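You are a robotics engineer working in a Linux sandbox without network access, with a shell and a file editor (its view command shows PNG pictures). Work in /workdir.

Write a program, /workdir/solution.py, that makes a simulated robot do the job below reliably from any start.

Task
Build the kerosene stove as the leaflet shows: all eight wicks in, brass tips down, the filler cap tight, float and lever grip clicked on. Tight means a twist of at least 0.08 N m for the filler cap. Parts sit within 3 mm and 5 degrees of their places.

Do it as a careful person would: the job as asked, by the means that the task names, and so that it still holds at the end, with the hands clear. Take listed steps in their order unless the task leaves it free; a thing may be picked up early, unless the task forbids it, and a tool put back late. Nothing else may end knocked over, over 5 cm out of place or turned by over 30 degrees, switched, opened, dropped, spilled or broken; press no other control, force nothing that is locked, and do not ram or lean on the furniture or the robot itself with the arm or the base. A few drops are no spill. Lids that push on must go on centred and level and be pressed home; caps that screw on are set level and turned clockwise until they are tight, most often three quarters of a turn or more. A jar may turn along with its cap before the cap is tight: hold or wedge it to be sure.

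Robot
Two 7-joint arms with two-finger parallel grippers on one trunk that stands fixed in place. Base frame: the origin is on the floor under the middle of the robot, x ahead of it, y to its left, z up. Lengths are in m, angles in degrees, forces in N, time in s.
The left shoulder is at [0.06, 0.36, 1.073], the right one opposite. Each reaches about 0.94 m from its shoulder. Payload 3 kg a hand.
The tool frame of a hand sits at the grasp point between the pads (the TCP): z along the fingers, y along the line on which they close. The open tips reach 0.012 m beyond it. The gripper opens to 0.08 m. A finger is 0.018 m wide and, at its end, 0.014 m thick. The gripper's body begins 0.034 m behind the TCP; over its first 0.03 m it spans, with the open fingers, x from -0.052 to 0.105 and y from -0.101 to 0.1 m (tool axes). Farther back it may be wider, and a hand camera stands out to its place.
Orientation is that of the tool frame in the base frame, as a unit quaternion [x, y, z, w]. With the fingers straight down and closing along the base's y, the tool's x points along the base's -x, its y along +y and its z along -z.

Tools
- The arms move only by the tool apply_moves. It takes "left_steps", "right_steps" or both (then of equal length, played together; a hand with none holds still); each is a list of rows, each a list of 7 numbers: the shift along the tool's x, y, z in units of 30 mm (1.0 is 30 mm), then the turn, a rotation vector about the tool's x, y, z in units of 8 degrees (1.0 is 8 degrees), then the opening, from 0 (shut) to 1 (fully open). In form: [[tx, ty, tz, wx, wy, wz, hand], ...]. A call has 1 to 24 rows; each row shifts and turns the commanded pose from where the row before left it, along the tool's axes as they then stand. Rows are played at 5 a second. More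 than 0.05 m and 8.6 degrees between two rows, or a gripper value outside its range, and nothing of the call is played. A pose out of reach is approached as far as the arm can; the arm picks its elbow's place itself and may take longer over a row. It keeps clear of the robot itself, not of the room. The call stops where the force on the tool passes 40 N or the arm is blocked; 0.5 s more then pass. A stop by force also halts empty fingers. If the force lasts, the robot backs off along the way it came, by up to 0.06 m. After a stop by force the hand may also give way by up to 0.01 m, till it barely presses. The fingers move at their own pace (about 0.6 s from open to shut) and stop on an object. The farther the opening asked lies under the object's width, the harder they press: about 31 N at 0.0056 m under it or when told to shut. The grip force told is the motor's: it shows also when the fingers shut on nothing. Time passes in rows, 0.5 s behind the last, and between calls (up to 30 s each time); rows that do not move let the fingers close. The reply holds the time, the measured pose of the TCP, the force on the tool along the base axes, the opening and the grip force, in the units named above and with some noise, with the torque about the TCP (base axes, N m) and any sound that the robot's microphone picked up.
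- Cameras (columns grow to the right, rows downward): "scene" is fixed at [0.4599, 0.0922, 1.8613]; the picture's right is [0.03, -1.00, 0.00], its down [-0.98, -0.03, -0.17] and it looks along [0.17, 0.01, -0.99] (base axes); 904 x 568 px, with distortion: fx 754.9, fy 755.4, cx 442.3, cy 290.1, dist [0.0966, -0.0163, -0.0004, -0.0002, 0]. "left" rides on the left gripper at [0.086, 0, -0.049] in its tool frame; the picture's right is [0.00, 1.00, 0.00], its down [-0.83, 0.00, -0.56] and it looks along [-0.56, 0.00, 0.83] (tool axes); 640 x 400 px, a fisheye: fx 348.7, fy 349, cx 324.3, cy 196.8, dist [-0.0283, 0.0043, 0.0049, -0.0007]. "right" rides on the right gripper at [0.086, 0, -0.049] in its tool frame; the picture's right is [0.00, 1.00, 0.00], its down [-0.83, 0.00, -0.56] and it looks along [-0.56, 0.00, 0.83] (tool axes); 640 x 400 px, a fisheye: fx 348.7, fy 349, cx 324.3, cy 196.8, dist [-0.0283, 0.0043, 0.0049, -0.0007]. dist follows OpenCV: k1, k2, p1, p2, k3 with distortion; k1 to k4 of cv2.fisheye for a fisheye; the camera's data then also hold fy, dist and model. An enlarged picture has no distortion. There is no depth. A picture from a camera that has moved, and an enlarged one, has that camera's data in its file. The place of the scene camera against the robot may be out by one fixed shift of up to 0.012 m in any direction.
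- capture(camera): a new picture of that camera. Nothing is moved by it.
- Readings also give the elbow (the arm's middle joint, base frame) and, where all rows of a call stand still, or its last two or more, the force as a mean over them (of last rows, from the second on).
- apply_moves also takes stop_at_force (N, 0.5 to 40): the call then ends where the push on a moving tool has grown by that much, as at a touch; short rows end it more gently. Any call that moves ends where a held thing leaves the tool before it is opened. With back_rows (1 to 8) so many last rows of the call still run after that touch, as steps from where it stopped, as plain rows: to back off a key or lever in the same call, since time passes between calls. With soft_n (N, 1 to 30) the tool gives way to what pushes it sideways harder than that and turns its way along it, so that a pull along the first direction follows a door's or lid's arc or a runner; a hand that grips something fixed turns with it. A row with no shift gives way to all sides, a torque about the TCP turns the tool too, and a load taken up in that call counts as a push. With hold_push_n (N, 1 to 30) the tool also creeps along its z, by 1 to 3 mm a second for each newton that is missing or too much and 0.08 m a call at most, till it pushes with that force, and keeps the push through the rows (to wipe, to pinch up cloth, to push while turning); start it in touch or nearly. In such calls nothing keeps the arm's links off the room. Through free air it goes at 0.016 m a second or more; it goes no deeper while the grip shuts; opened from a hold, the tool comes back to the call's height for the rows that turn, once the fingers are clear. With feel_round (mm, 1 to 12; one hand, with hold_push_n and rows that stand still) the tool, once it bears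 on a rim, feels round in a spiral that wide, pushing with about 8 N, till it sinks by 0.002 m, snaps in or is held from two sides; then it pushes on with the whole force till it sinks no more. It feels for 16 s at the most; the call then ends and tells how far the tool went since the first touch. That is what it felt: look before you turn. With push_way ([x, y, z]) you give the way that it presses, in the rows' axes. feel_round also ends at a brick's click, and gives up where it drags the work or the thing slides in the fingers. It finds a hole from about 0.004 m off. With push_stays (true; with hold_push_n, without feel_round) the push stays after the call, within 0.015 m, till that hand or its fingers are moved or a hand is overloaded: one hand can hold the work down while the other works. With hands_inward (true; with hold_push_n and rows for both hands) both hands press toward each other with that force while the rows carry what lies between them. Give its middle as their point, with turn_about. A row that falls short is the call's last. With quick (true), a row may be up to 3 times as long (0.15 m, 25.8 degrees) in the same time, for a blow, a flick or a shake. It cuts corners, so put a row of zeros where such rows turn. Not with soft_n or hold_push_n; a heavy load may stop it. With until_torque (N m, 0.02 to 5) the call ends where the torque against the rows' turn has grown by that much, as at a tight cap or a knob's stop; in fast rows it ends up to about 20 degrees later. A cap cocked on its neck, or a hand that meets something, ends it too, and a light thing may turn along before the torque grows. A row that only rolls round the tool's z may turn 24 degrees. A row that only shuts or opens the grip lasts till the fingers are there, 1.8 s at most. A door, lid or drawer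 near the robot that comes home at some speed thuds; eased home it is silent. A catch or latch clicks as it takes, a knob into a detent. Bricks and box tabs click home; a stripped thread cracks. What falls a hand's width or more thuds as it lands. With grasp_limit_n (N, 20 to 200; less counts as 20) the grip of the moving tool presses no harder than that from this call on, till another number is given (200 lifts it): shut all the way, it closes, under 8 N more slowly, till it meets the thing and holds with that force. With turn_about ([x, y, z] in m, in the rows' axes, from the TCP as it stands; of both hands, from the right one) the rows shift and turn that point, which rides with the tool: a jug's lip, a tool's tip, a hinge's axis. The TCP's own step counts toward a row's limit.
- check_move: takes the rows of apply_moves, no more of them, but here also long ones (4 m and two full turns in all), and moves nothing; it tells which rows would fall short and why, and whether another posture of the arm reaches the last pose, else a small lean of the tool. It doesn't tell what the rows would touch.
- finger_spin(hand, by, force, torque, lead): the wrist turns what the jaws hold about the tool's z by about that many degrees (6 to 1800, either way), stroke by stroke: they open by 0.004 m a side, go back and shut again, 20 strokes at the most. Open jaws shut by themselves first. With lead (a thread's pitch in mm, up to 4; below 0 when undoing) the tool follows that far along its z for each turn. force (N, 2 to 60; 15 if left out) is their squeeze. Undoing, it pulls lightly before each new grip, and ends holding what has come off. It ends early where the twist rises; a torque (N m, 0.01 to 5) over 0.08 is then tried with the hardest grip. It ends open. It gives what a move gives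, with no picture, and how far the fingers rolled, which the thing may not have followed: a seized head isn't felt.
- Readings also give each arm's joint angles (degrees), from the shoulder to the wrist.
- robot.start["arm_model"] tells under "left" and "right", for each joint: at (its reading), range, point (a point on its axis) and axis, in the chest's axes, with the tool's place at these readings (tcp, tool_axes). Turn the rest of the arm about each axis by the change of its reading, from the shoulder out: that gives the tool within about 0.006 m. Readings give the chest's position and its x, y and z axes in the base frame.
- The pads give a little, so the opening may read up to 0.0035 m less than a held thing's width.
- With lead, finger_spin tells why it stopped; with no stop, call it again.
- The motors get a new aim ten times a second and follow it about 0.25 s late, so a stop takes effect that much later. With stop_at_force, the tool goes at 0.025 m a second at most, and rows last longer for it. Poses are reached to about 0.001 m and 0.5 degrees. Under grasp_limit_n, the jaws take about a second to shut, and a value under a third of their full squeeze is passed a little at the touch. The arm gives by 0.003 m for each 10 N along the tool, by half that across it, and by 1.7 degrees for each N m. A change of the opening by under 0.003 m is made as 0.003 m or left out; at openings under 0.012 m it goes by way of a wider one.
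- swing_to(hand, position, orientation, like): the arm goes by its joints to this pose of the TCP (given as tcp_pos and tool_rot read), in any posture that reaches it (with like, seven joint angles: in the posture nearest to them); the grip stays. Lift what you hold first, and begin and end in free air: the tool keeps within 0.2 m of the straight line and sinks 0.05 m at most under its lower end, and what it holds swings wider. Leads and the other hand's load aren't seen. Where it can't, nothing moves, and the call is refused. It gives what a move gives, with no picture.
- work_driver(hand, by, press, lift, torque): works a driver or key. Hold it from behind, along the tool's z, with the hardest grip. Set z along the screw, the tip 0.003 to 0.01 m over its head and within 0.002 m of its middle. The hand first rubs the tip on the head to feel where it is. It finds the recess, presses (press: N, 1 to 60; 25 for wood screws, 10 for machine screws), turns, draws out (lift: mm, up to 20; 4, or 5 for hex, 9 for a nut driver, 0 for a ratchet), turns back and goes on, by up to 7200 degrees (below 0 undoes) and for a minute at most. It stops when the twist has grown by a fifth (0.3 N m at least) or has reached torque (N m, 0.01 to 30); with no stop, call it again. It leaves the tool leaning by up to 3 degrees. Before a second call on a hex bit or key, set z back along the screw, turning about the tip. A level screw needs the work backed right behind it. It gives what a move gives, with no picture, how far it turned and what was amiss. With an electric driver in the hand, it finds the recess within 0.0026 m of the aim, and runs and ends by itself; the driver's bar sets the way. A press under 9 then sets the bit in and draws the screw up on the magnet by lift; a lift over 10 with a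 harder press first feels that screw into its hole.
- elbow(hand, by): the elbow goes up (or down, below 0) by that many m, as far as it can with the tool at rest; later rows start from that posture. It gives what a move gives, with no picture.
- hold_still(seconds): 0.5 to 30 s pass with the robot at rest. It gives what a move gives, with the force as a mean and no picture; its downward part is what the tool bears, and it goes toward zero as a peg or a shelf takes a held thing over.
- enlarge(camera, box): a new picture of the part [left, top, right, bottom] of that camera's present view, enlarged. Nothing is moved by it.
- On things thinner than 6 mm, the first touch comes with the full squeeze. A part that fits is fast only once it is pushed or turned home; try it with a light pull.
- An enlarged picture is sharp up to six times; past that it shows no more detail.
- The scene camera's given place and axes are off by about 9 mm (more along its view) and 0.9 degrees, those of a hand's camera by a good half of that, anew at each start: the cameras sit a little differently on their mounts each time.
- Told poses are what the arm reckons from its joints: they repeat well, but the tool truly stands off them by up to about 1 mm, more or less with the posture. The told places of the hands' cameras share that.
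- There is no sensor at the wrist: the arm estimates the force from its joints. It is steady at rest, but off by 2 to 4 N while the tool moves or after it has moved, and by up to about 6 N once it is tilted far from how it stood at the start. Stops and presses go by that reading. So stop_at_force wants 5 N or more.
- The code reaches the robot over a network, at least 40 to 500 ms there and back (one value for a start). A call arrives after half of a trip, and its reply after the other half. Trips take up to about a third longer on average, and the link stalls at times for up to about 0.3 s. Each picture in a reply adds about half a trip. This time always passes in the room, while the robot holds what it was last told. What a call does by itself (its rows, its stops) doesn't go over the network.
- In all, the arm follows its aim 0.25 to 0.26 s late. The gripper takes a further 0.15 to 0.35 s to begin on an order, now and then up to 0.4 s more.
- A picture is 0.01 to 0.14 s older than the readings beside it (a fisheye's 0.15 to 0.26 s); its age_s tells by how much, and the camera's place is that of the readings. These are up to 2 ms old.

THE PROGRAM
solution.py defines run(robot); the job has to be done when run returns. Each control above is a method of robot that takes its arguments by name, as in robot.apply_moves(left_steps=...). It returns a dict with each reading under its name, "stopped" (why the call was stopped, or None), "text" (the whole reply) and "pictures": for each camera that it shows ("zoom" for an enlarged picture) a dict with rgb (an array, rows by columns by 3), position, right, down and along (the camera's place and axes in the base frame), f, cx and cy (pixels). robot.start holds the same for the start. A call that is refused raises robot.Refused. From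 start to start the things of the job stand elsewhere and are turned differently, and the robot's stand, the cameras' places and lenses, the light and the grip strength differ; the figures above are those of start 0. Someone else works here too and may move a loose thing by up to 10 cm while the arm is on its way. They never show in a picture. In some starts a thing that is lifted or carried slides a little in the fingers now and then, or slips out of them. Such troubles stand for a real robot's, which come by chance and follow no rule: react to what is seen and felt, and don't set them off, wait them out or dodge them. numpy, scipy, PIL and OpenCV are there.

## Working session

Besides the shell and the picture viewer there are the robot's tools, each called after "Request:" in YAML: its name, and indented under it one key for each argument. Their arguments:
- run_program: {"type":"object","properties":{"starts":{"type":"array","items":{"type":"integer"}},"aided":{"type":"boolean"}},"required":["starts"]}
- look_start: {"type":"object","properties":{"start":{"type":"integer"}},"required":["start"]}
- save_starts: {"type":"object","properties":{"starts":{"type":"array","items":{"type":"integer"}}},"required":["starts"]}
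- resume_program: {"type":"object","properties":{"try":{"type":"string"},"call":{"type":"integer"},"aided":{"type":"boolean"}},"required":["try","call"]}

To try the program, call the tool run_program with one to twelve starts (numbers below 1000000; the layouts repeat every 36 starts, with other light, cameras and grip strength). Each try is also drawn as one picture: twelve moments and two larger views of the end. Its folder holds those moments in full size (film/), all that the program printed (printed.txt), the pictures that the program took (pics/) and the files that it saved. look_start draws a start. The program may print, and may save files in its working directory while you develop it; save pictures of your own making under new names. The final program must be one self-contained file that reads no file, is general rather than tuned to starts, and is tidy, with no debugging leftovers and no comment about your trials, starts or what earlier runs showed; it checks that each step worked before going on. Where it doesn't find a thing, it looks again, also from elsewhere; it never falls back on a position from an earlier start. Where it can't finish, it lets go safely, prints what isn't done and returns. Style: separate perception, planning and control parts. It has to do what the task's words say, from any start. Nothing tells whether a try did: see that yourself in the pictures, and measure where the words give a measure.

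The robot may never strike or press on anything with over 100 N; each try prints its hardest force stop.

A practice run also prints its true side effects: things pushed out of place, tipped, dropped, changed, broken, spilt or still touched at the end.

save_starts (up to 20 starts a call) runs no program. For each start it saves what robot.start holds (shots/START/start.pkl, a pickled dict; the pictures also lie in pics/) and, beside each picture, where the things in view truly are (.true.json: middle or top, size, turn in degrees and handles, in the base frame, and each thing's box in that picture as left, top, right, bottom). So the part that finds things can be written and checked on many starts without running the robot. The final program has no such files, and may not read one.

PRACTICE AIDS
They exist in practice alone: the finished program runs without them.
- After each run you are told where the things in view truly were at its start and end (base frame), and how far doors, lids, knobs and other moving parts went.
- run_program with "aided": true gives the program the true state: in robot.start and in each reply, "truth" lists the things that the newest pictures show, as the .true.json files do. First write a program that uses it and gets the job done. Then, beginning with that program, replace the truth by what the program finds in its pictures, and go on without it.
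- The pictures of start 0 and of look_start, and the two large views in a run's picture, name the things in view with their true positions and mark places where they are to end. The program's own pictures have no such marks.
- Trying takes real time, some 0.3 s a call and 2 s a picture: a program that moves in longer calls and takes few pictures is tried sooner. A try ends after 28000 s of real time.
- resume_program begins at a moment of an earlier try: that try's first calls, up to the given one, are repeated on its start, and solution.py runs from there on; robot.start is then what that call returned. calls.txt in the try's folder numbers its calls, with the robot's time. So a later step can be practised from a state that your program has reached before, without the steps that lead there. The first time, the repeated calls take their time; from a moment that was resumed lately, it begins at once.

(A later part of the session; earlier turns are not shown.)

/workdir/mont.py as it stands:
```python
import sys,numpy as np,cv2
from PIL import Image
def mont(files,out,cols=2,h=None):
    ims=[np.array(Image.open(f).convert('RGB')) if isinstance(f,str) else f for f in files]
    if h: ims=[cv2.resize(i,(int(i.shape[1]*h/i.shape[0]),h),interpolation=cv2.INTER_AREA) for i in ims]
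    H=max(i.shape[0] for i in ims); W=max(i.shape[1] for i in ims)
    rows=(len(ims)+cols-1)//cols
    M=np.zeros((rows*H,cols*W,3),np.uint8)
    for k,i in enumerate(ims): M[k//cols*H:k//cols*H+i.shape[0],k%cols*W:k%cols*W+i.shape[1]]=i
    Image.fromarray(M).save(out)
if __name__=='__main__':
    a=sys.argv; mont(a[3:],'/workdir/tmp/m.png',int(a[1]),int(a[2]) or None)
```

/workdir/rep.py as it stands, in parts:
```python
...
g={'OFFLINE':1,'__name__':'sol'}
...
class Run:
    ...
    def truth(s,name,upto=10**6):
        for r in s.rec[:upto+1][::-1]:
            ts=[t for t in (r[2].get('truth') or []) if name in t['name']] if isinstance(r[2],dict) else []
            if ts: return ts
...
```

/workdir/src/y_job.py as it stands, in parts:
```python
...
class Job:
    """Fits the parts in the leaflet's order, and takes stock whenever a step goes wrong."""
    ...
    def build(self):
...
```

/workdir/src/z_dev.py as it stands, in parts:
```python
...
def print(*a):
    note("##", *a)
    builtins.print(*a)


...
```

```bash
cd /workdir; cat src/y_job.py src/z_dev.py
```

```text
class Fitter:
    """Takes, carries, sets down, presses and screws."""

    def __init__(self, scene, planner, mover, lookout):
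        self.scene, self.planner, self.mover, self.lookout = scene, planner, mover, lookout

    def above(self, arm, goal, gap=0.018):
        """The pose over a goal in which the fingers and their load are clear of all beneath."""
        points = np.vstack([fingers(arm.width).skin(6 * MM), arm.cargo()])
        return self.planner.hover(goal, points, self.scene.pillars(arm.load), gap)

    def lower(self, arm, goal, force=12):
        """Goes straight down to a goal in stages, each of which mends the last one's error; False at a touch."""
        height = arm.pose[2, 3] - goal[2, 3]
        stages = [rise for rise in (height - 4 * MM, height - 14 * MM, 5 * MM) if rise >= 5 * MM]
        return all(arm.glide(raised(goal, rise), SLOW, stop_at_force=force) for rise in (*sorted(stages)[::-1], 0))

    def rise(self, arm, pose):
        """Goes straight up to the height of a pose."""
        if not arm.glide(raised(arm.pose, max(pose[2, 3] - arm.pose[2, 3], 0)), 1.5 * SLOW):
            raise Setback(f"the {arm.hand} arm was stopped: {arm.stopped}")

    def descend(self, arm, goal, part):
        """Brings the empty fingers down beside a part."""
        start = arm.pose
        if not self.lower(arm, goal):
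            self.planner.shunned.append((arm, goal))
            self.rise(arm, start)
            raise Setback(f"the hand met something on its way down to the {part.name}")

    def take(self, move):
        arm, part = move.arm, move.part
        opening = thickness(part, move.grasp, part.kind.play[0])
        self.mover.travel(arm, over(move.pick, opening, part), move.pick, opening)
        self.descend(arm, self.lookout.confirm(arm, part) @ move.pick, part)
        arm.set_jaws(0)
        if not arm.holds(part, move.grasp):
            arm.set_jaws(opening)
            self.planner.shunned.append((arm, move.pick))
            raise Setback(f"the fingers did not close on the {part.name}")
        arm.load, arm.grasp, arm.clicked, arm.swung = part, move.grasp, False, False
        self.rise(arm, self.above(arm, arm.pose))

    def bring(self, move):
        """Takes the held part to over its target; gives the pose of the tool that sets it there."""
        arm, part, goal = move.arm, move.part, move.target @ move.arm.grasp
        for _ in range(4):
            self.mover.travel(arm, self.above(arm, goal, 0.014), goal)
            if move.final:
                self.lookout.confirm_tank(arm, self.scene.seat(part))
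            self.lookout.check_load(arm)
            targets, costs = seatings(part, self.scene.seat(part)) if move.final else (move.target[None], 0)
            swing = np.linalg.norm((targets @ arm.grasp - goal)[:, :3, :3], axis=(1, 2))
            option = self.planner.placing(arm, part, arm.grasp, targets, costs + 10 * swing)
            if option is None:
                raise Setback(f"the {part.name} cannot be set down as it is held")
            strayed, goal = np.abs((option.pose - goal)[:3] * [0.03, 0.03, 0.03, 1]).max(), option.pose
            if strayed < 3 * MM:
                return goal
        raise Setback(f"the {part.name} does not keep still in the fingers")

    def set_down(self, move):
        """Brings the held part down on its target, and aims anew if it meets something on the way."""
        arm, part = move.arm, move.part
        for _ in range(3):
            goal = self.bring(move)
            start = arm.pose
            if self.lower(arm, goal) or arm.pose[2, 3] - goal[2, 3] < 2.5 * MM:
                return
            self.rise(arm, start)
        raise Setback(f"the {part.name} meets something on its way down")

    def let_go(self, arm):
        part, arm.load = arm.load, None
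        arm.set_jaws(thickness(part, arm.grasp, part.kind.play[1]))
        self.rise(arm, over(arm.pose, arm.width, part))

    def put_back(self, move):
        """Sets the held part down where it was taken from."""
        arm = move.arm
        goal = raised(move.source @ arm.grasp, 1 * MM)
        self.rise(arm, self.above(arm, arm.pose))
        self.mover.travel(arm, self.above(arm, goal))
        self.lower(arm, goal, force=8)
        self.let_go(arm)

    def press(self, arm, depth, force):
        """Presses down step by step till there is a click, the force is reached or the hand has sunk by `depth`."""
        arm.settle()
        aim, lowest, before = arm.pose, arm.pose[2, 3] - depth, arm.force
        for _ in range(15):
            push = arm.force - before
            if arm.clicked or push[2] > force or arm.pose[2, 3] < lowest:
                break
            step = np.array([*(0.2 * MM * push[:2] * (push[2] > 6)), -2.5 * MM])
            if not arm.follow(frame(position=np.outer((0.5, 1), step)) @ aim, aim):
                return
            aim = frame(position=step) @ aim
        DBG("pressed", (arm.pose[2, 3] - lowest - depth) / MM, arm.force - before, arm.clicked)
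        arm.follow(paced(straight(aim, arm.pose), SLOW), aim)

    def poke(self, part, force):
        """Presses a part home with the shut fingertips; gives the arm."""
        top = carry(part.pose, part.shape.height * UP)
        depth = max(top[2] - carry(self.scene.seat(part), part.shape.height * UP)[2], 0)
        option = self.planner.poke(part, top - depth * UP)
        if option is None:
            raise Setback(f"no finger gets at the {part.name}")
        arm, touch = option.arm, raised(option.pose, depth)
        self.mover.travel(arm, raised(touch, 0.02), option.pose, opening=0)
        arm.clicked = False
        self.lower(arm, raised(touch, 3 * MM))
        self.press(arm, depth + (8 if part.kind.fixing else 3) * MM, force)
        self.rise(arm, raised(touch, 0.03))
        arm.set_jaws(0.05)
        return arm

    def strokes(self, part, count):
        """Turns a cap clockwise so many times; gives the arm, the degrees turned and the twists felt."""
        option, arc = self.planner.stroke(part)
        if option is None:
            raise Setback(f"no hand can turn the {part.name}")
        arm, start, kind, twists = option.arm, option.pose, part.kind, []
        opening = (kind.width + kind.play[1]) * MM
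        way = about(self.scene.seat(part)[:3, 3], turn("z", -np.linspace(0, arc, 16))) @ start
        self.mover.travel(arm, over(start, opening, part), way[-1], opening)
        self.descend(arm, start, part)
        for _ in range(count):
            arm.glide(start)
            arm.set_jaws(0, grasp_limit_n=CAP_SQUEEZE)
            if not arm.holds(part, inverse(part.pose) @ start):
                arm.set_jaws(opening, grasp_limit_n=FULL_SQUEEZE)
                raise Setback(f"the fingers did not close on the {part.name}")
            for k in range(0, 15, 3):
                arm.follow(way[k + 1:k + 4], way[k])
                twists.append(arm.torque[2])
            arm.set_jaws(opening, grasp_limit_n=FULL_SQUEEZE)
        self.rise(arm, over(arm.pose, opening, part))
        return arm, count * arc, twists

    def screw(self, part):
        """Screws a cap down its thread and on, till its twist has risen and the pads slip on it."""
        turned, twists = 0, []
        while turned < 2.5 * THREAD_DEGREES:
            arm, degrees, felt = self.strokes(part, 3)
            turned, twists = turned + degrees, twists + felt
            offset, leaning = self.lookout.check_seat(arm, part, THREAD_LENGTH + 6 * MM)
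            risen = np.mean(felt[-10:]) - np.mean(twists[:30])
            DBG("strokes", turned, offset / MM, leaning, risen, np.array(felt).reshape(-1, 5).mean(1))
            if leaning > 5 or offset[2] > THREAD_LENGTH + 2.5 * MM:
                raise Setback(f"the {part.name} is cocked on its neck")
            if turned > THREAD_DEGREES + 45 and offset[2] < 1.2 * MM and (risen > TIGHT or turned > 1.7 * THREAD_DEGREES):
                return
        raise Setback(f"the {part.name} does not get tight")

    def shove(self, move):
        arm, part = move.arm, move.part
        self.mover.travel(arm, over(move.start, move.width, part), move.start, move.width)
        self.lookout.confirm(arm, part)
        self.descend(arm, move.start, part)
        arm.glide(frame(position=move.move + PUSH_GAP * unit(move.move)) @ move.start, 4 * MM, stop_at_force=10)
        pushed = (arm.pose - move.start)[:3, 3] * [1, 1, 0] - PUSH_GAP * unit(move.move)
        arm.glide(frame(position=-2 * MM * unit(move.move)) @ arm.pose, SLOW)
        self.rise(arm, over(arm.pose, move.width, part))
        part.pose = frame(position=pushed) @ part.pose


def over(goal, width, part):
    """The pose over a goal in which the fingertips are above a part."""
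    top = carry(part.pose, part.shape.skin())[:, 2].max()
    return raised(goal, max(top + 0.018 - carry(goal, fingers(width).skin())[:, 2].min(), 0.01))


class Job:
    """Fits the parts in the leaflet's order, and takes stock whenever a step goes wrong."""

    def __init__(self, robot):
        self.arms, self.troubles = [Arm(robot, hand) for hand in HANDS], (Setback, robot.Refused)
        self.scene = Scene()
        self.planner = Planner(self.scene, self.arms)
        self.mover = Mover(self.arms, self.planner)
        self.lookout = Lookout(self.scene, self.planner, self.mover)
        self.fitter = Fitter(self.scene, self.planner, self.mover, self.lookout)
        self.has_bearings = self.has_stock = False

    def next_move(self):
        """A move for one of the parts of the leaflet's first unfinished step."""
        due = [part for part in self.scene.parts if not part.fitted]
        due = [part for part in due if part.kind.step == due[0].kind.step]
        for part in due:
            move = self.planner.next_move(part)
            DBG("move", part, move)
            if move:
                return move
        raise Setback(f"there is no way to take the {due[0].name} to its place")

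    def advance(self, move):
        arm, part = move.arm, move.part
        if isinstance(move, Shove):
            self.fitter.shove(move)
            return self.lookout.find_again(part)
        try:
            self.fitter.take(move)
            self.fitter.set_down(move)
        except (Setback, Replan):
            if arm.load:
                self.has_stock = False
                self.fitter.put_back(move)
            raise
        height = part.pose[2, 3] - self.scene.seat(part)[2, 3]
        if move.final and part.kind.fixing == "click":
            self.fitter.press(arm, height + 3 * MM, 24)
        self.fitter.let_go(arm)
        if move.final:
            self.finish(arm, part, height + 0.012)
        else:
            self.lookout.find_again(part)

    def finish(self, arm, part, highest):
        """Makes sure that a part which was let go over its seat is home and fast."""
        fixing = part.kind.fixing
        for attempt in range(3):
            offset, leaning = self.lookout.check_seat(arm, part, highest)
            DBG("done", part.name, offset / MM, leaning, arm.clicked)
            if np.hypot(*offset[:2]) > 3.3 * MM or leaning > 4.5:
                raise Setback(f"the {part.name} sits askew")
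            if fixing == "screw":
                self.fitter.screw(part)
            if fixing == "screw" or abs(offset[2]) < 2 * MM and (arm.clicked or not fixing):
                part.fitted = True
                return
            if attempt == 2 or not (fixing or part.shape is WICK):
                break
            arm = self.fitter.poke(part, 32 if fixing else 12)
        raise Setback(f"the {part.name} does not go home")

    def step(self):
        if not self.has_bearings:
            self.lookout.get_bearings()
            self.has_bearings = True
        elif not self.has_stock:
            self.lookout.take_stock()
            self.has_stock = True
        else:
            self.advance(self.next_move())

    def withdraw(self):
        """Sets down anything held and takes the hands straight up out of the work."""
        for arm in self.arms:
            with suppress(*self.troubles):
                if arm.load:
                    self.fitter.lower(arm, raised(arm.pose, -0.3), force=8)
                    self.fitter.let_go(arm)
            if self.has_bearings:
                arm.glide(raised(arm.pose, max(self.scene.floor + 0.23 - arm.pose[2, 3], 0)), SLOW, stop_at_force=15)

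    def missing(self):
        return [part.name for part in self.scene.parts if not part.fitted]

    def build(self):
        patience, fewest = PATIENCE, len(self.missing())
        while self.missing() and patience > 0:
            try:
                self.step()
            except Replan as reason:
                print(f"Planning anew: {reason}")
            except self.troubles as reason:
                print(f"Taking stock: {reason}")
                patience, self.has_stock = patience - 2, False
                self.withdraw()
            patience -= 1
            if len(self.missing()) < fewest:
                patience, fewest = PATIENCE, len(self.missing())
        for arm in self.arms:
            with suppress(*self.troubles):
                self.mover.rest(arm)
        print("Not done: " + ", ".join(self.missing()) if self.missing() else "The stove is built.")


def run(robot):
    Job(robot).build()


# ---------------------------------------------------------------- development only
import os, pickle, time, json, builtins, traceback, sys
cv2.setNumThreads(1)
_LOG = sys.stdout if "OFFLINE" in globals() else open("log.txt", "w")
_REC = []
TRUTH = {}


def note(*a):
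    builtins.print(*a, file=_LOG, flush=True)


def print(*a):
    note("##", *a)
    builtins.print(*a)


def six(p):
    return (untwist(p) * [1e3, 1e3, 1e3, 57.3, 57.3, 57.3]).round(1).tolist()


NAMES = {"wick": "stove wick", "float": "oil float"}


def vs_truth(part, pose):
    seen = TRUTH.get(NAMES.get(part.name, part.name))
    if not seen or pose is None:
        return ""
    m = carry(pose, part.shape.middle)
    t = min(seen[max(seen)], key=lambda t: np.linalg.norm(m - t["centre"]))
    return f"[true{max(seen) - len(_REC) + 1}: err {((m - t['centre']) * 1e3).round(1).tolist()} tilt {t['tilt']} vs {lean(pose):.1f}]"


def tl(p):
    return f"{heading(p):.0f}/{np.degrees(np.arcsin(p[2, 0])):.0f}"


def DBG(*a):
    r = lambda v: np.round(v, 2).tolist()
    if isinstance(a[0], Thing):
        thing, scores, poses = a
        if thing.shape is not WICK or thing.pose is None:
            note("FOUND", thing.name, r(scores), [round(float(lean(p))) for p in poses], None if thing.pose is None else r(thing.middle * 1e3), vs_truth(thing, thing.pose))
    elif a[0] == "calibrated":
        note("CAL", a[1], six(a[2]), six(a[3]), r(a[4] * 1e3), a[5] is not None)
    elif a[0] in ("confirm", "tank", "held", "seat"):
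        thing, pose, value = a[1:4]
        d = "" if pose is None else f"moved {np.round((carry(pose, thing.shape.middle) - thing.middle) * 1e3, 1).tolist()} by {angle_between(pose[:3, 2], thing.pose[:3, 2]):.1f} yaw {wrapped(heading(pose) - heading(thing.pose)):.1f}"
        note(a[0].upper(), thing.name, r(value), a[4:], d, vs_truth(thing, pose))
    elif a[0] == "move":
        m = a[2]
        note("MOVE", a[1].name, m and (f"SHOVE {m.arm.hand} {m.cost:.1f} {r(m.move * 1e3)} {tl(m.start)} w{m.width}" if isinstance(m, Shove) else f"{m.part.name} {m.arm.hand} {m.cost:.1f} {tl(m.pick)}>{tl(m.target @ m.grasp)} final={m.final}"))
    else:
        note(a[0].upper(), *[r(v) if isinstance(v, (np.ndarray, float)) else v for v in a[1:]])


_JOB, _STATE = [], {}
_job_init = Job.__init__


def _init(self, robot):
    _job_init(self, robot)
    _JOB.append(self)


Job.__init__ = _init


def all_things(scene):
    return [scene.tank, scene.rack, scene.mat, *scene.parts]


def snapshot():
    if not _JOB:
        return None
    job = _JOB[-1]
    things = all_things(job.scene)
    return dict(things=[(None if t.pose is None else t.pose.copy(), t.fitted) for t in things], unseen=job.scene.unseen,
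                arms=[(a.mount.copy(), a.offset.copy(), things.index(a.load) if a.load else None, a.grasp, a.lens, a.opening) for a in job.arms])


def restore(job, state):
    things = all_things(job.scene)
    for t, (pose, fitted) in zip(things, state["things"]):
        t.pose, t.fitted = pose, fitted
    job.scene.unseen = state["unseen"]
    for a, (mount, offset, load, grasp, lens, opening) in zip(job.arms, state["arms"]):
        a.mount, a.offset, a.load, a.grasp, a.lens, a.opening = mount, offset, None if load is None else things[load], grasp, lens, opening


class Tap:
    def __init__(self, robot):
        self._r, self.start, self.Refused, self._t = robot, robot.start, robot.Refused, time.process_time()
        _REC.append(("start", {}, robot.start))

    def __getattr__(self, name):
        def call(**kw):
            cpu = time.process_time() - self._t
            try:
                r = getattr(self._r, name)(**kw)
            except self.Refused as e:
                note(len(_REC), name, "REFUSED", e)
                _REC.append((name, kw, "refused"))
                raise
            slim = dict(r)
            if r.get("pictures"):
                slim["pictures"] = {k: dict(p, rgb=cv2.imencode(".png", p["rgb"], [cv2.IMWRITE_PNG_COMPRESSION, 1])[1]) for k, p in r["pictures"].items()}
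            _REC.append((name, kw, slim))
            _STATE[len(_REC) - 1] = snapshot()
            for t in r.get("truth") or []:
                TRUTH.setdefault(t["name"], {})[len(_REC)] = TRUTH.get(t["name"], {}).get(len(_REC), []) + [t]
            h = kw.get("hand") or kw.get("camera") or ("left" if "left_steps" in kw else "right")
            opts = {k: v for k, v in kw.items() if not k.endswith("_steps") and k not in ("hand", "camera", "position", "orientation", "like", "seconds")}
            text = ""
            if name in ("apply_moves", "swing_to"):
                T = frame(Rotation.from_quat(r[h + "_tool_rot"]).as_matrix(), r[h + "_tcp_pos"])
                text = f"n{len(kw.get(h + '_steps', []))} t{r['t']} {r[h + '_tcp_pos']} yaw{heading(T):.0f} tilt{np.degrees(np.arcsin(T[2, 0])):.0f} q{np.round(r[h + '_joint angles']).astype(int).tolist()} F{r[h + '_wrist_force']} Tz{r[h + '_torque'][2]} w{r[h + '_gripper_width']}"
            if name == "check_move":
                text = str({k: v for k, v in r.items() if "short" in k})[:400]
            if name != "hold_still" and (name != "check_move" or len(text) > 2):
                note(" ", len(_REC) - 1, name[:5], h[0], opts or "", text, ("STOP " + r["stopped"][:150]) if r.get("stopped") else "", ("HEARD " + str(r["heard"])) if r.get("heard") else "", f"cpu{cpu:.1f}" if cpu > 1 else "")
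            self._t = time.process_time()
            return r
        return call


_view_init = View.__init__


def _vinit(self, *a):
    _view_init(self, *a)
    self.index = len(_REC) - 1


View.__init__ = _vinit
_run = run


def resumed(robot, name, call):
    rec = pickle.load(open(f"/workdir/runs/{name}/rec.pkl", "rb"))
    states = pickle.load(open(f"/workdir/runs/{name}/state.pkl", "rb"))
    now, robot.start = robot.start, rec[0][2]
    _REC[:] = rec[:call + 1]
    _STATE.update({k: v for k, v in states.items() if k <= call})
    job = Job(robot)
    restore(job, states[call])
    while "left_tcp_pos" not in rec[call][2]:
        call -= 1
    for a in job.arms:
        a.read(rec[call][2])
    return job


def stock_only(self):
    self.lookout.get_bearings()
    self.lookout.take_stock()


def run(robot):
    try:
        _run(Tap(robot))
    except Exception:
        note(traceback.format_exc())
        builtins.print(traceback.format_exc()[-700:])
    finally:
        pickle.dump(_REC, open("rec.pkl", "wb"))
        pickle.dump(_STATE, open("state.pkl", "wb"))
        builtins.print("cpu", round(time.process_time()))
```

```bash
cd /workdir; cat rep.py; cat t5.py; cat t4.py | head -70; grep -v '^ ' runs/020_start83/log.txt | tail -8; cat tmp/t5c.txt | tail -50
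```

```text
"""Offline access to a run: R=Run('013_start16'); R.at(i) puts the job in its state at call i; R.view(i) is the picture of call i."""
import os; os.environ.setdefault('OMP_NUM_THREADS','1')
import pickle,glob,numpy as np,cv2,sys,types
from mont import mont
g={'OFFLINE':1,'__name__':'sol'}
sys.modules['sol']=types.ModuleType('sol'); g=sys.modules['sol'].__dict__; g['OFFLINE']=1
exec(''.join(open(f).read() for f in sorted(glob.glob('/workdir/src/*.py'))),g)
globals().update({k:v for k,v in g.items() if not k.startswith('_') and k!='print'})
np.set_printoptions(precision=2,suppress=True,linewidth=160)
Arm.check_hold=lambda self:None
class Run:
    def __init__(s,name):
        s.dir=(glob.glob(f'/workdir/runs/{name}') or sorted(glob.glob(f'/workdir/runs/{name}*')))[0]
        s.rec=pickle.load(open(s.dir+'/rec.pkl','rb'))
        s.states=pickle.load(open(s.dir+'/state.pkl','rb')) if os.path.exists(s.dir+'/state.pkl') else {}
        s.start=s.rec[0][2]; s.Refused=KeyError; s.job=Job(s); s.scene=s.job.scene; s.arms=s.job.arms; s.planner=s.job.planner
    def part(s,name,k=0): return [p for p in all_things(s.scene) if name in p.name][k]
    def read(s,i):
        while not (isinstance(s.rec[i][2],dict) and 'left_tcp_pos' in s.rec[i][2]): i-=1
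        for a in s.arms: a.read(s.rec[i][2])
    def at(s,i):
        if i in s.states: restore(s.job,s.states[i])
        s.read(i)
    def picture(s,i):
        p=dict(s.rec[i][2]['pictures']['zoom']); p['rgb']=cv2.imdecode(p['rgb'],-1); return p
    def view(s,i):
        a=s.arms[s.rec[i][1]['camera']=='right']; s.read(i)
        return View(s.picture(i),a.pose,a.lens,a.mount,a.width)
    def pics(s,a=0,b=10**6): return [i for i,r in enumerate(s.rec) if r[0]=='enlarge' and a<=i<=b and r[2]!='refused']
    def truth(s,name,upto=10**6):
        for r in s.rec[:upto+1][::-1]:
            ts=[t for t in (r[2].get('truth') or []) if name in t['name']] if isinstance(r[2],dict) else []
            if ts: return ts
def overlay(view,items,others=(),scale=1):
    im=cv2.resize(view.rgb,None,fx=scale,fy=scale,interpolation=cv2.INTER_CUBIC).copy()
    for shape,pose in items:
        P,T=visible_edges(view,shape,pose,others)
        for u in view.project(P):
            q=np.round((u+0.5)*scale-0.5).astype(int); im[q[1]:q[1]+2,q[0]:q[0]+2]=(0,255,255)
    return im
def show(ims,cols=3,h=None): mont(ims,'/workdir/tmp/m.png',cols,h)
def both(R,own,wide,near):
    """the views of Lookout.both_views"""
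    V=[R.view(own)]; w,n=R.view(wide),R.view(near); arm=R.arms[R.rec[own][1]['camera']=='right']
    for v in (w,n): v.hidden_by += [(fingers(arm.width), arm.pose), (PALM, arm.pose), (WRIST, arm.pose)]
    ok=R.scene.register(w); n.pose[:3,3]=w.eye
    return V+[n] if ok else V
from t4 import *
def disturb(sc,p,rng):
    for _ in range(200):
        d=np.array([*polar(rng.uniform(.04,.1),rng.uniform(0,360)),0]); q=frame(position=d)@p.pose
        m=carry(q,p.shape.middle)
        if inside_mat(carry(inverse(sc.mat.pose),m[None]))[0]>0.015 and clearance(carry(q,p.shape.skin())*[1,1,0]+[0,0,.755],sc.obstacles(p),.02)>.008:
            p.pose=q; return
for a in sys.argv[1:]:
    s=int(a); rng=np.random.default_rng(s); sc,pl,arms=setup(s%36); line=[]; first=s>=36; T0=time.time()
    for _ in range(45):
        due=[p for p in sc.parts if not p.fitted and p.pose is not None]
        if not due: break
        due=[p for p in due if p.kind.step==due[0].kind.step]; t0=time.time()
        m=next((m for m in map(pl.next_move,due) if m),None); dt=f" {time.time()-t0:.0f}s" if time.time()-t0>9 else ''
        if not m: line.append(f'{due[0].name[:5]} NONE!!!{dt}'); due[0].pose=sc.seat(due[0]); due[0].fitted=True; continue
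        p=m.part
        if first: first=False; disturb(sc,p,rng); line.append(f'({p.name[:5]} moved)'); continue
        if isinstance(m,Shove):
            line.append(f"SHOVE {p.name[:5]} {(m.move[:2]*1e3).round().astype(int)}{dt}"); p.pose=frame(position=m.move)@p.pose
            if lean(p.pose)>60:
                q=shift(*rng.uniform(-.008,.008,2))@about(p.middle,turn('z',rng.uniform(-40,40)))@p.pose
                if clearance(carry(q,p.shape.skin()),sc.obstacles(p),.01)>0: p.pose=q
            continue
        if not m.final or m.cost>5 or dt: line.append(f"{p.name[:5]}{'' if m.final else '*'}{'=' if abs(m.grasp[2,1])>.7 else ''} {m.arm.hand[0]}{m.cost:.0f}{dt}")
        if m.final:
            p.pose=sc.seat(p)
            if p.kind.fixing=='screw': line.append(f'arc{pl.stroke(p)[1]}')
            p.fitted=True
        else: p.pose=raised(m.target,-MM)
    print(s,f'{time.time()-T0:.0f}s',' | '.join(line),'UNFINISHED!!!' if due else '',flush=True)
from tools import *
import json,time
g=load_src('a','b','c','d','e','f','g'); globals().update(g)
class R: pass
import os; FAST_=os.environ.get('SMALL')
def setup(s):
    r=R(); r.start=pickle.load(open(f'shots/{s}/start.pkl','rb'))
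    arms=[Arm(r,h) for h in HANDS]; sc=Scene()
    T=json.load(open(f'shots/{s}/pics/000_scene.true.json'))['things']; T+= [t for h in HANDS for t in json.load(open(f'shots/{s}/pics/000_{h}.true.json'))['things']]
    w=np.unique([t['centre'] for t in T if t['name']=='stove wick'],axis=0); c=(w.min(0)+w.max(0))/2
    tank=shift(round((c[0]+.15-.04)/.05)*.05+.04,round((c[1]-.205-.02)/.05)*.05+.02,.7505); sc.tank.pose=tank; sc.rack.pose=tank@shift(-.15,.205); sc.mat.pose=tank@shift(-.055)
    k=0
    for p in sc.parts:
        if p.name=='wick': p.pose=sc.rack.pose@place(RACK_HOLES[k],0); k+=1; continue
        t=[t for t in T if t['name']=={'float':'oil float'}.get(p.name,p.name)]
        if not t: print('missing',p.name); continue
        t=t[0]; yaw=t['yaw']+90 if p.name=='pot stand' else (180 if p.name=='filler cap' else 0 if p.name=='lever grip' else t['yaw'])
        p.pose=shift(*t['centre'])@turn('z',yaw)@turn('y',t['tilt'] if p.name!='pot stand' else 0)@shift(z=-p.shape.height/2)
        if t['tilt']==0: p.pose[2,3]=.7505
    for a in arms: a.pose=rest_pose(a.hand); a.joints=a.kinematics.solve(a.pose[None])[0][0]
    return sc,Planner(sc,arms),arms
def tl(p): return f"{heading(p):.0f}/{np.degrees(np.arcsin(p[2,0])):.0f}"
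if __name__=='__main__':
  for s in map(int,sys.argv[1:]):
    sc,pl,arms=setup(s); line=[]
    for p in sc.parts:
        if p.pose is None or (FAST_ and not p.small): continue
        for _ in range(6):
            t0=time.time(); m=pl.next_move(p)
            if isinstance(m,Shove):
                line.append(f"SHOVE {p.name[:5]} {m.cost:.1f} {(m.move[:2]*1e3).round()} {tl(m.start)}/{np.degrees(np.arcsin(m.start[2,1])):.0f} w{m.width} {time.time()-t0:.0f}s"); p.pose=frame(position=m.move)@p.pose; continue
            direct=m and m.final
            if not m: line.append(f'{p.name[:5]} NONE {time.time()-t0:.0f}s'); break
            if not direct or m.cost>4 or p.small: line.append(f"{m.part.name[:5]}{'' if direct else '*'} {m.arm.hand[0]}{m.cost:.1f} {tl(m.pick)}>{tl(m.target@m.grasp)}"+(f" {time.time()-t0:.0f}s" if time.time()-t0>4 else ''))
            if direct: break
            m.part.pose=raised(m.target,-MM)
        p.pose=sc.seat(p); p.fitted=True
    print(s,sc.tank.pose[:2,3].round(2),' | '.join(line),flush=True)
CAL right [0.2, 4.3, -6.9, 0.6, -0.1, 0.0] [640.4, 19.9, 750.5, 0.0, 0.0, -0.2] 0.23 True
CAL left [2.9, 0.5, -5.2, 0.1, -0.3, -0.1] [639.9, 20.2, 750.6, 0.0, 0.0, 0.1] 0.23 True
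FOUND mat [0.76] [0] [586.64, 19.98, 750.49] 
FOUND wick block [0.74, 0.36, 0.39, 0.16, 0.14, 0.22] [0, 0, 0, 0, 0, 0] [490.31, 224.34, 773.14] 
FOUND pot stand [0.76, 0.22] [0, 0] [653.5, 284.54, 820.39] [true1: err [0.5, -0.5, -0.6] tilt 0 vs 0.0]
36 20s (lever moved) | float*= l4 11s | float r8 | arc60 
37 73s (pot s moved) | pot s* l1 20s | lever l5 | float* r3 | float r8 | arc60 
38 102s (lever moved) | fille* r7 20s | pot s* l0 12s | SHOVE float [-49 -49] 11s | float* l3 21s | float r9 | arc60 | lever NONE!!! 
39 48s (lever moved) | lever l5 | float* r3 | float r8 | SHOVE fille [20  0] | SHOVE fille [19  5] | SHOVE fille [ 9 34] | pot s* l0 | SHOVE fille [49 49] | arc60 
40 30s (lever moved) | inner* l1 12s | float* r4 10s | float r8 | arc60 
41 26s (lever moved) | float* r3 11s | float r7 | arc60 
42 50s (lever moved) | inner* r1 21s | float* l6 15s | float r9 | arc60 
43 22s (lever moved) | inner* r0 | lever r5 | arc60 
44 136s (lever moved) | pot s* l0 12s | fille l5 | arc60 | wick r1 67s 
45 456s (lever moved) | lever l4 20s | float r6 | arc60 | outer r3 14s 
46 56s (lever moved) | SHOVE float [-61 -35] 11s | float* l4 13s | float l8 | arc60 
47 71s (lever moved) | SHOVE float [-68 -18] 23s | float* r6 25s | float r8 | arc60 
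48 104s (lever moved) | lever l7 11s | float* r2 15s | float r8 | arc60 | outer r4 16s 
49 28s (lever moved) | float r10 19s | arc60 
50 106s (lever moved) | fille* r7 16s | float* l4 44s | float r8 19s | fille r3 13s | arc60 | lever NONE!!! 
51 53s (lever moved) | lever r8 | SHOVE float [-68 -18] | fille* l3 10s | SHOVE float [ -9 -34] | float* r7 18s | float r8 | arc60 
52 18s (lever moved) | SHOVE lever [68 18] | arc60 
53 33s (lever moved) | float* l2 17s | float r8 | arc60 
54 76s (lever moved) | pot s* l1 22s | float r1 17s | fille r1 11s | arc60 | lever NONE!!! 11s 
55 33s (lever moved) | SHOVE float [-35  61] 10s | float* r4 10s | float r7 | arc60 
56 66s (lever moved) | SHOVE lever [ 0 35] 18s | lever l6 | inner* l1 23s | float*= r5 11s | float r8 | arc60 
57 30s (lever moved) | float*= r3 11s | float r7 | pot s* l0 | arc60 
58 32s (lever moved) | inner* l1 15s | float*= r4 10s | float r8 | arc60 
59 23s (lever moved) | float*= r4 11s | float r7 | arc60 
60 34s (lever moved) | inner* l1 14s | float*= r6 12s | float r8 | arc60 
61 7s (lever moved) | arc60 
62 58s (pot s moved) | SHOVE lever [  0 -35] 9s | float r4 9s | arc60 | lever NONE!!! 
63 18s (lever moved) | float*= r6 10s | float r8 | arc60 
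64 37s (lever moved) | lever l8 | SHOVE float [-61 -35] 10s | float*= r5 12s | float r8 | arc60 
65 20s (lever moved) | float* l7 10s | float r9 | arc60 
66 30s (lever moved) | SHOVE float [-35 -61] 11s | float* r3 12s | float r6 | arc60 
67 20s (lever moved) | float*= l5 11s | float r8 | arc60 
68 24s (lever moved) | float* r4 10s | float r8 | arc60 
69 93s (pot s moved) | pot s* r0 21s | SHOVE lever [ -9 -34] 13s | SHOVE lever [-35 -61] | float* r4 10s | float r8 | arc60 
70 53s (lever moved) | pot s* l1 20s | SHOVE lever [-49  49] 18s | inner* l1 | arc60 
71 13s (lever moved) | lever l6 | arc60 
```

```bash
cd /workdir; grep -v '^ ' runs/020_start98/log.txt | cut -c1-190 | grep -v "^TANK" | sed -n 1,140p
```

```text
CAL right [-4.7, -3.3, 6.1, 0.1, -0.4, 0.4] [640.3, -129.8, 750.4, 0.0, 0.0, 0.2] 0.42 True
CAL left [2.9, 3.9, -1.5, 0.6, -0.7, -0.2] [639.5, -129.4, 750.8, 0.0, 0.0, 0.3] 0.39 True
FOUND mat [0.74] [0] [584.11, -129.6, 750.4] 
FOUND wick block [0.78, 0.32, 0.43, 0.22, 0.2, 0.2] [0, 0, 0, 0, 0, 0] [489.92, 74.65, 773.05] 
FOUND pot stand [0.87, 0.21] [0, 0] [624.39, 195.21, 820.3] [true1: err [-0.6, 0.2, -0.7] tilt 0 vs 0.0]
FOUND heat jacket [0.78, 0.33, 0.31] [0, 0, 0] [657.26, -519.79, 791.4] [true1: err [1.3, 0.2, -0.6] tilt 0 vs 0.0]
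FOUND outer sleeve [0.86] [0] [673.1, -364.5, 793.9] [true1: err [1.1, 0.5, -0.1] tilt 0 vs 0.0]
FOUND flame plate [0.85, 0.47, 0.26, 0.32] [0, 0, 0, 0] [480.34, -506.4, 760.4] [true1: err [1.3, -0.4, -0.6] tilt 0 vs 0.0]
FOUND inner sleeve [0.86, 0.2, 0.21, 0.25] [0, 0, 0, 0] [477.68, -292.92, 795.4] [true1: err [0.7, 0.1, -0.6] tilt 0 vs 0.0]
VIEWS lever grip [63, 69, 75]
FOUND lever grip [0.88, 0.65, 0.88, 0.61, 0.88, 0.88] [0, 178, 0, 20, 0, 0] [541.04, 58.31, 761.9] [true1: err [0.0, 0.3, -0.1] tilt 0 vs 0.0]
VIEWS filler cap [79, 83, 88]
FOUND filler cap [0.54, 0.77, 0.36, 0.42, 0.42, 0.77] [147, 34, 8, 20, 22, 34] [407.04, -87.58, 754.09] [true1: err [0.0, 0.4, 0.1] tilt 34 vs 34.2]
VIEWS float [92, 97, 101]
FOUND float [0.73, 0.73, 0.73, 0.73, 0.73, 0.73] [0, 0, 0, 0, 0, 0] [490.21, -209.73, 765.12] [true1: err [0.2, 0.3, 0.1] tilt 0 vs 0.4]
MOVE lever grip pot stand left 0.3 33/0>60/0 final=False
CONFIRM pot stand 0.84 () moved [1.1, 0.1, 0.0] by 0.0 yaw 0.3 [true1: err [0.4, 0.3, -0.7] tilt 0 vs 0.0]
HELD pot stand 0.74 (2,) moved [-1.4, -0.6, -0.0] by 0.3 yaw 0.6 [true1: err [-0.8, -1.5, -0.9] tilt 0 vs 0.2]
FOUND pot stand [0.14] [0] None 
## Taking stock: the pot stand is not where it was left
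FOUND pot stand [0.68, 0.31, 0.21] [3, 0, 0] [653.82, 344.07, 814.88] [true1: err [-2.2, 1.1, 0.9] tilt 5 vs 3.4]
MOVE lever grip SHOVE left 3.5 [-0.0, -50.0, 0.0] 180/42 w0.08
CONFIRM lever grip 0.88 () moved [0.5, 0.0, -0.0] by 0.0 yaw 0.0 [true1: err [0.5, 0.4, -0.1] tilt 0 vs 0.0]
VIEWS lever grip [181, 186, 191]
FOUND lever grip [0.9, 0.67, 0.9, 0.9, 0.9, 0.9] [0, 178, 0, 0, 0, 0] [539.85, 8.84, 761.9] [true1: err [-0.2, -0.2, -0.1] tilt 0 vs 0.0]
MOVE lever grip lever grip left 6.5 150/20>-140/20 final=True
CONFIRM lever grip 0.88 () moved [0.2, -0.1, -0.0] by 0.0 yaw 0.0 [true1: err [0.0, -0.3, -0.1] tilt 0 vs 0.0]
HELD lever grip 0.8 (2,) moved [-0.2, -0.1, -0.0] by 0.7 yaw -0.0 [true1: err [0.4, 0.5, -0.4] tilt 1 vs 1.0]
PRESSED -3.4 [-1.8, 4.5, 19.8] True
SEAT lever grip 0.88 (2,) moved [-0.0, -0.3, 0.2] by 1.1 yaw -70.2 [true1: err [0.9, 0.3, -1.0] tilt 0 vs 0.8]
DONE lever grip [-0.08, 0.35, -1.03] 0.83 True
MOVE float float right 2.6 -145/10>160/10 final=True
CONFIRM float 0.8 () moved [-0.0, 0.7, 0.0] by 0.0 yaw 0.0 [true1: err [0.2, -0.1, 0.1] tilt 0 vs 0.4]
HELD float 0.67 (2,) moved [0.0, -0.0, -0.1] by 0.5 yaw 0.0 [true1: err [0.4, 0.4, 0.2] tilt 1 vs 0.6]
PRESSED -2.8 [-2.8, -0.2, 19.8] True
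SEAT float 0.77 (2,) moved [-0.1, -0.0, 0.1] by 0.7 yaw 99.8 [true1: err [-0.0, 0.2, 0.1] tilt 0 vs 0.3]
DONE float [0.09, 0.02, 0.03] 0.31 True
MOVE filler cap filler cap right 1.9 -179/-0>-20/34 final=True
CONFIRM filler cap 0.67 () moved [1.1, -0.1, -0.0] by 0.6 yaw -1.1 [true1: err [1.2, 0.3, 0.1] tilt 33 vs 34.2]
HELD filler cap 0.75 (2,) moved [-0.1, 0.1, 0.3] by 0.5 yaw 0.0 [true1: err [-1.2, 0.5, -0.8] tilt 1 vs 0.5]
SEAT filler cap 0.81 (2,) moved [-0.1, -0.2, -0.0] by 0.6 yaw 19.8 [true1: err [-0.3, 1.0, 0.3] tilt 0 vs 0.4]
DONE filler cap [-0.23, 0.06, 4.34] 0.35 False
SEAT filler cap 0.79 (2,) moved [0.3, 0.5, -1.3] by 0.8 yaw -0.3 [true1: err [0.1, -0.5, 0.1] tilt 0 vs 0.7]
STROKES 180 [-0.29, 0.13, 3.06] 0.66 0.01 [-0.07, -0.02, -0.05]
SEAT filler cap 0.8 (2,) moved [-0.3, 0.8, -1.0] by 0.0 yaw -0.3 [true1: err [-0.2, 0.4, 0.0] tilt 0 vs 0.7]
STROKES 360 [-0.28, 0.1, 2.02] 0.69 -0.0 [-0.04, -0.07, -0.03]
SEAT filler cap 0.8 (2,) moved [0.1, -0.0, -1.1] by 0.2 yaw -0.1 [true1: err [0.8, 0.3, -0.1] tilt 0 vs 0.9]
STROKES 540 [-0.23, 0.02, 0.95] 0.88 -0.02 [-0.04, -0.07, -0.06]
SEAT filler cap 0.8 (2,) moved [-0.4, 0.4, -0.9] by 0.2 yaw -0.1 [true1: err [0.5, -0.3, 0.0] tilt 0 vs 0.7]
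STROKES 720 [-0.25, 0.04, 0.04] 0.72 0.02 [-0.05, -0.07, 0.02]
SEAT filler cap 0.8 (2,) moved [0.2, 0.0, 0.1] by 0.2 yaw -0.2 [true1: err [0.7, -0.3, 0.1] tilt 0 vs 0.7]
STROKES 900 [-0.25, 0.03, 0.13] 0.66 0.17 [0.13, 0.13, 0.12]
MOVE wick wick right 0.4 -50/-0>-91/0 final=True
CONFIRM wick 0.72 () moved [-0.4, 2.6, 0.0] by 0.0 yaw -0.0 [true1: err [-0.3, 0.6, -0.8] tilt 0 vs 0.0]
## Planning anew: the wick has shifted
MOVE wick wick right 0.2 -60/-0>-101/0 final=True
CONFIRM wick 0.77 () moved [-0.0, -0.2, 0.0] by 0.0 yaw 0.0 [true1: err [-0.3, 0.4, -0.8] tilt 0 vs 0.0]
HELD wick 0.76 (2,) moved [0.1, -0.1, 0.1] by 0.3 yaw -0.0 [true1: err [0.1, 0.1, -1.5] tilt 0 vs 0.1]
SEAT wick 0.62 (2,) moved [-0.4, 0.4, -29.9] by 0.3 yaw 40.2 [true1: err [0.5, 0.6, -0.1] tilt 0 vs 0.3]
DONE wick [0.11, 0.04, 0.21] 0.27 False
MOVE wick wick right 0.2 -50/-0>-51/0 final=True
CONFIRM wick 0.71 () moved [-0.0, 2.4, 0.0] by 0.0 yaw 0.0 [true1: err [-0.2, 0.3, -0.8] tilt 0 vs 0.0]
HELD wick 0.69 (2,) moved [0.1, 0.0, 0.0] by 0.2 yaw 0.0 [true1: err [0.3, 0.7, -0.9] tilt 0 vs 0.4]
SEAT wick 0.61 (2,) moved [-0.6, 0.5, -29.9] by 0.9 yaw -0.1 [true1: err [-0.4, 0.6, 0.2] tilt 0 vs 0.6]
DONE wick [-0.52, 0.0, 0.51] 0.62 False
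MOVE wick wick right 0.3 -40/-0>-41/0 final=True
CONFIRM wick 0.69 () moved [-0.3, 2.7, 0.0] by 0.0 yaw -0.0 [true1: err [-0.7, 0.5, -0.8] tilt 0 vs 0.0]
## Planning anew: the wick has shifted
MOVE wick wick right 0.2 -40/-0>-41/0 final=True
CONFIRM wick 0.7 () moved [0.1, -0.1, 0.0] by 0.0 yaw 0.0 [true1: err [-0.6, 0.4, -0.8] tilt 0 vs 0.0]
HELD wick 0.71 (2,) moved [0.4, -0.2, 0.3] by 0.4 yaw -0.0 [true1: err [0.3, 0.9, 0.2] tilt 1 vs 0.1]
SEAT wick 0.55 (2,) moved [0.0, -0.7, -29.9] by 0.4 yaw -0.0 [true1: err [0.3, 0.4, 0.0] tilt 0 vs 0.4]
DONE wick [-0.01, 0.0, 0.38] 0.37 False
MOVE wick wick right 0.3 -40/-0>-41/0 final=True
CONFIRM wick 0.7 () moved [0.4, 2.6, 0.0] by 0.0 yaw -0.0 [true1: err [-0.3, 0.4, -0.8] tilt 0 vs 0.0]
## Planning anew: the wick has shifted
MOVE wick wick right 0.2 -40/-0>-41/0 final=True
CONFIRM wick 0.69 () moved [0.0, -0.0, 0.0] by 0.0 yaw 0.0 [true1: err [-0.3, 0.4, -0.8] tilt 0 vs 0.0]
HELD wick 0.73 (2,) moved [0.4, 0.1, 1.0] by 0.2 yaw 0.0 [true1: err [0.1, 0.4, 0.3] tilt 0 vs 0.3]
SEAT wick 0.62 (2,) moved [-0.1, 1.1, -29.6] by 0.4 yaw 0.1 [true1: err [-0.1, 1.2, 0.4] tilt 0 vs 0.3]
DONE wick [0.01, 0.84, 0.76] 0.27 False
MOVE wick wick right 0.2 -70/-0>-71/0 final=True
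CONFIRM wick 0.78 () moved [-0.3, 2.3, 0.0] by 0.0 yaw 0.0 [true1: err [-0.2, 0.4, -0.8] tilt 0 vs 0.0]
HELD wick 0.73 (2,) moved [0.7, -1.0, 1.0] by 0.3 yaw 0.0 [true1: err [0.5, -0.2, -0.2] tilt 0 vs 0.3]
SEAT wick 0.55 (2,) moved [-0.2, -0.4, -30.3] by 0.6 yaw -0.2 [true1: err [0.3, 0.6, 0.1] tilt 0 vs 0.6]
DONE wick [0.22, -0.44, 0.45] 0.65 False
MOVE wick wick right 0.2 -90/-0>-91/0 final=True
CONFIRM wick 0.74 () moved [-0.1, 2.6, 0.0] by 0.0 yaw 0.0 [true1: err [-0.2, 0.4, -0.8] tilt 0 vs 0.0]
## Planning anew: the wick has shifted
MOVE wick wick right 0.2 -100/-0>-101/0 final=True
CONFIRM wick 0.73 () moved [0.0, 0.2, 0.0] by 0.0 yaw 0.0 [true1: err [-0.2, 0.6, -0.8] tilt 0 vs 0.0]
HELD wick 0.74 (2,) moved [0.1, -0.2, 0.9] by 0.8 yaw -0.0 [true1: err [0.4, 0.6, -0.3] tilt 0 vs 1.1]
SEAT wick 0.6 (2,) moved [-0.0, 0.3, -30.3] by 1.4 yaw 0.3 [true1: err [-0.5, 0.3, 0.2] tilt 0 vs 1.0]
DONE wick [0.12, 0.49, 0.6] 0.98 False
MOVE wick wick right 0.3 -110/0>-111/0 final=True
CONFIRM wick 0.71 () moved [0.4, 3.1, 0.0] by 0.0 yaw 0.0 [true1: err [0.0, 0.9, -0.8] tilt 0 vs 0.0]
## Planning anew: the wick has shifted
MOVE wick wick right 0.2 -120/0>-121/0 final=True
CONFIRM wick 0.68 () moved [-0.0, -0.4, 0.0] by 0.0 yaw 0.0 [true1: err [-0.0, 0.5, -0.8] tilt 0 vs 0.0]
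HELD wick 0.74 (2,) moved [0.1, 0.0, 0.6] by 0.3 yaw -0.0 [true1: err [0.2, 0.3, 0.2] tilt 0 vs 0.4]
SEAT wick 0.58 (2,) moved [0.7, 0.5, -30.2] by 0.9 yaw -0.1 [true1: err [0.1, 0.7, -0.2] tilt 0 vs 0.6]
DONE wick [0.36, 0.7, 0.2] 0.6 False
MOVE wick wick right 0.3 -120/0>-121/0 final=True
CONFIRM wick 0.66 () moved [0.6, 2.4, 0.0] by 0.0 yaw 0.0 [true1: err [-0.0, 0.3, -0.8] tilt 0 vs 0.0]
HELD wick 0.78 (2,) moved [0.3, 0.1, 0.2] by 0.2 yaw -0.0 [true1: err [0.4, 0.6, 0.0] tilt 0 vs 0.1]
SEAT wick 0.61 (2,) moved [0.2, -0.4, -29.9] by 0.5 yaw -0.0 [true1: err [-0.1, 0.5, -0.4] tilt 0 vs 0.4]
DONE wick [0.13, -0.46, -0.1] 0.44 False
MOVE inner sleeve inner sleeve right 0.4 -90/-0>-111/0 final=True
CONFIRM inner sleeve 0.84 () moved [-0.7, 1.9, 0.0] by 0.0 yaw -0.0 [true1: err [-0.1, 1.0, -0.6] tilt 0 vs 0.0]
HELD inner sleeve 0.8 (2,) moved [-0.4, -1.1, 1.0] by 0.4 yaw 0.0 [true1: err [0.4, 0.1, -0.3] tilt 0 vs 0.5]
SEAT inner sleeve 0.85 (2,) moved [-0.2, 0.3, -1.1] by 0.4 yaw 19.9 [true1: err [0.2, 0.3, 0.2] tilt 0 vs 0.4]
DONE inner sleeve [-0.09, 0.34, 0.38] 0.41 False
MOVE outer sleeve outer sleeve right 2.0 -140/-0>-91/0 final=True
CONFIRM outer sleeve 0.76 () moved [-0.6, 1.0, -0.0] by 0.0 yaw 0.0 [true1: err [0.5, 0.5, -0.1] tilt 0 vs 0.0]
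HELD outer sleeve 0.87 (2,) moved [-0.3, -0.4, 0.3] by 0.4 yaw -0.2 [true1: err [-0.2, 0.1, -0.2] tilt 0 vs 0.2]
SEAT outer sleeve 0.88 (2,) moved [-0.7, -0.0, -3.7] by 0.5 yaw -49.9 [true1: err [0.7, 0.3, 0.8] tilt 0 vs 0.3]
DONE outer sleeve [-0.94, 0.27, 0.46] 0.25 False
MOVE heat jacket heat jacket right 1.9 -150/-0>-90/0 final=True
CONFIRM heat jacket 0.83 () moved [-0.2, 0.1, 0.0] by 0.0 yaw 0.0 [true1: err [1.1, -0.7, -0.6] tilt 0 vs 0.0]
HELD heat jacket 0.9 (2,) moved [-0.9, 1.1, 1.0] by 0.9 yaw 0.9 [true1: err [-0.1, 0.1, 0.7] tilt 1 vs 1.1]
SEAT heat jacket 0.88 (2,) moved [1.5, 1.0, -25.2] by 0.2 yaw -59.8 [true1: err [1.0, -0.1, 0.4] tilt 0 vs 0.1]
DONE heat jacket [0.31, -0.09, 0.63] 0.06 False
MOVE flame plate flame plate right 0.4 -110/-0>-101/0 final=True
CONFIRM flame plate 0.79 () moved [-1.0, 2.0, 0.0] by 0.0 yaw -0.0 [true1: err [0.3, 0.6, -0.6] tilt 0 vs 0.0]
HELD flame plate 0.74 (2,) moved [-0.1, -0.6, 0.7] by 0.1 yaw 0.0 [true1: err [0.2, 0.4, 0.4] tilt 0 vs 0.3]
SEAT flame plate 0.75 (2,) moved [0.2, -0.7, -1.1] by 0.5 yaw -10.2 [true1: err [-0.3, -0.3, 0.5] tilt 0 vs 0.5]
DONE flame plate [0.11, -0.43, 0.73] 0.46 False
MOVE pot stand pot stand left 0.7 62/-3>29/-0 final=True
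CONFIRM pot stand 0.69 () moved [0.8, 1.4, -0.0] by 0.0 yaw 0.7 [true1: err [-1.4, 1.4, 0.9] tilt 5 vs 3.4]
HELD pot stand 0.85 (2,) moved [-0.7, 0.3, -3.6] by 1.6 yaw 0.0 [true1: err [-0.4, -0.1, -0.3] tilt 1 vs 1.6]
HELD pot stand 0.86 (2,) moved [0.0, 0.1, 0.1] by 0.0 yaw 0.0 [true1: err [-0.2, 0.3, -0.8] tilt 0 vs 0.1]
SEAT pot stand 0.85 (2,) moved [0.4, 0.3, -2.6] by 0.2 yaw 0.3 [true1: err [-0.1, 0.3, -0.7] tilt 0 vs 0.2]
DONE pot stand [0.02, 0.35, -0.37] 0.15 False
## The stove is built.
```

```bash
cd /workdir; cat > replay.py <<'EOF'
"""Replays a recorded run through the present source: python replay.py RUN [calls]; tells time and peak memory."""
import sys,resource,time
from rep import *
import rep
class Done(BaseException): pass
class Replay:
    def __init__(s,rec,limit): s.rec=rec; s.start=rec[0][2]; s.i=0; s.Refused=KeyError; s.limit=limit; s.peak=0; s.t=time.time()
    def __getattr__(s,name):
        def call(**kw):
            s.i+=1
            if s.i>=min(len(s.rec),s.limit): raise Done
            n,k,r=s.rec[s.i]
            if n!=name: print('DIVERGED',s.i,n,name); raise Done
            m=resource.getrusage(0).ru_maxrss//1024
            if m>s.peak+30 or time.time()-s.t>8: print('   mem',s.i,m,'MB',round(time.time()-s.t),'s'); s.peak=m
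            r=dict(r)
            if r.get('pictures'): r['pictures']={k:dict(p,rgb=cv2.imdecode(p['rgb'],-1)) for k,p in r['pictures'].items()}
            s.t=time.time()
            return r
        return call
R=Run(sys.argv[1]); rep.g['DBG']=lambda *a:None
print('base',resource.getrusage(0).ru_maxrss//1024)
try: Job(Replay(R.rec,int(sys.argv[2]) if len(sys.argv)>2 else 10**6)).build()
except Done: pass
print('peak',resource.getrusage(0).ru_maxrss//1024)
EOF
time python replay.py 020_start81 200
python - <<'EOF'
from rep import *
R=Run('020_start98')
for upto in (0,60,150,170,200,420):
    w=np.array([t['centre'] for t in R.truth('wick',upto)]); print(upto,len(w),np.sort(w[:,1]).round(4)*1e3)
EOF
```

```text
base 231
   mem 1 232 MB 0 s
   mem 9 328 MB 0 s
   mem 15 368 MB 0 s
   mem 61 836 MB 29 s
   mem 76 853 MB 10 s
   mem 90 863 MB 11 s
   mem 104 864 MB 11 s
peak 864
0 8 [ 18.  18.  56.  56.  94.  94. 132. 132.]
60 8 [ 18.  18.  56.  56.  94.  94. 132. 132.]
150 8 [ 18.  18.  56.  56.  94.  94. 132. 132.]
170 8 [ 18.  18.  56.  56.  94.  94. 132. 132.]
200 8 [ 18.  18.  56.  56.  94.  94. 132. 132.]
420 8 [ 19.  19.  57.  57.  95.  95. 133. 133.]
real	1m14.777s
user	1m13.744s
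sys	0m0.884s
```

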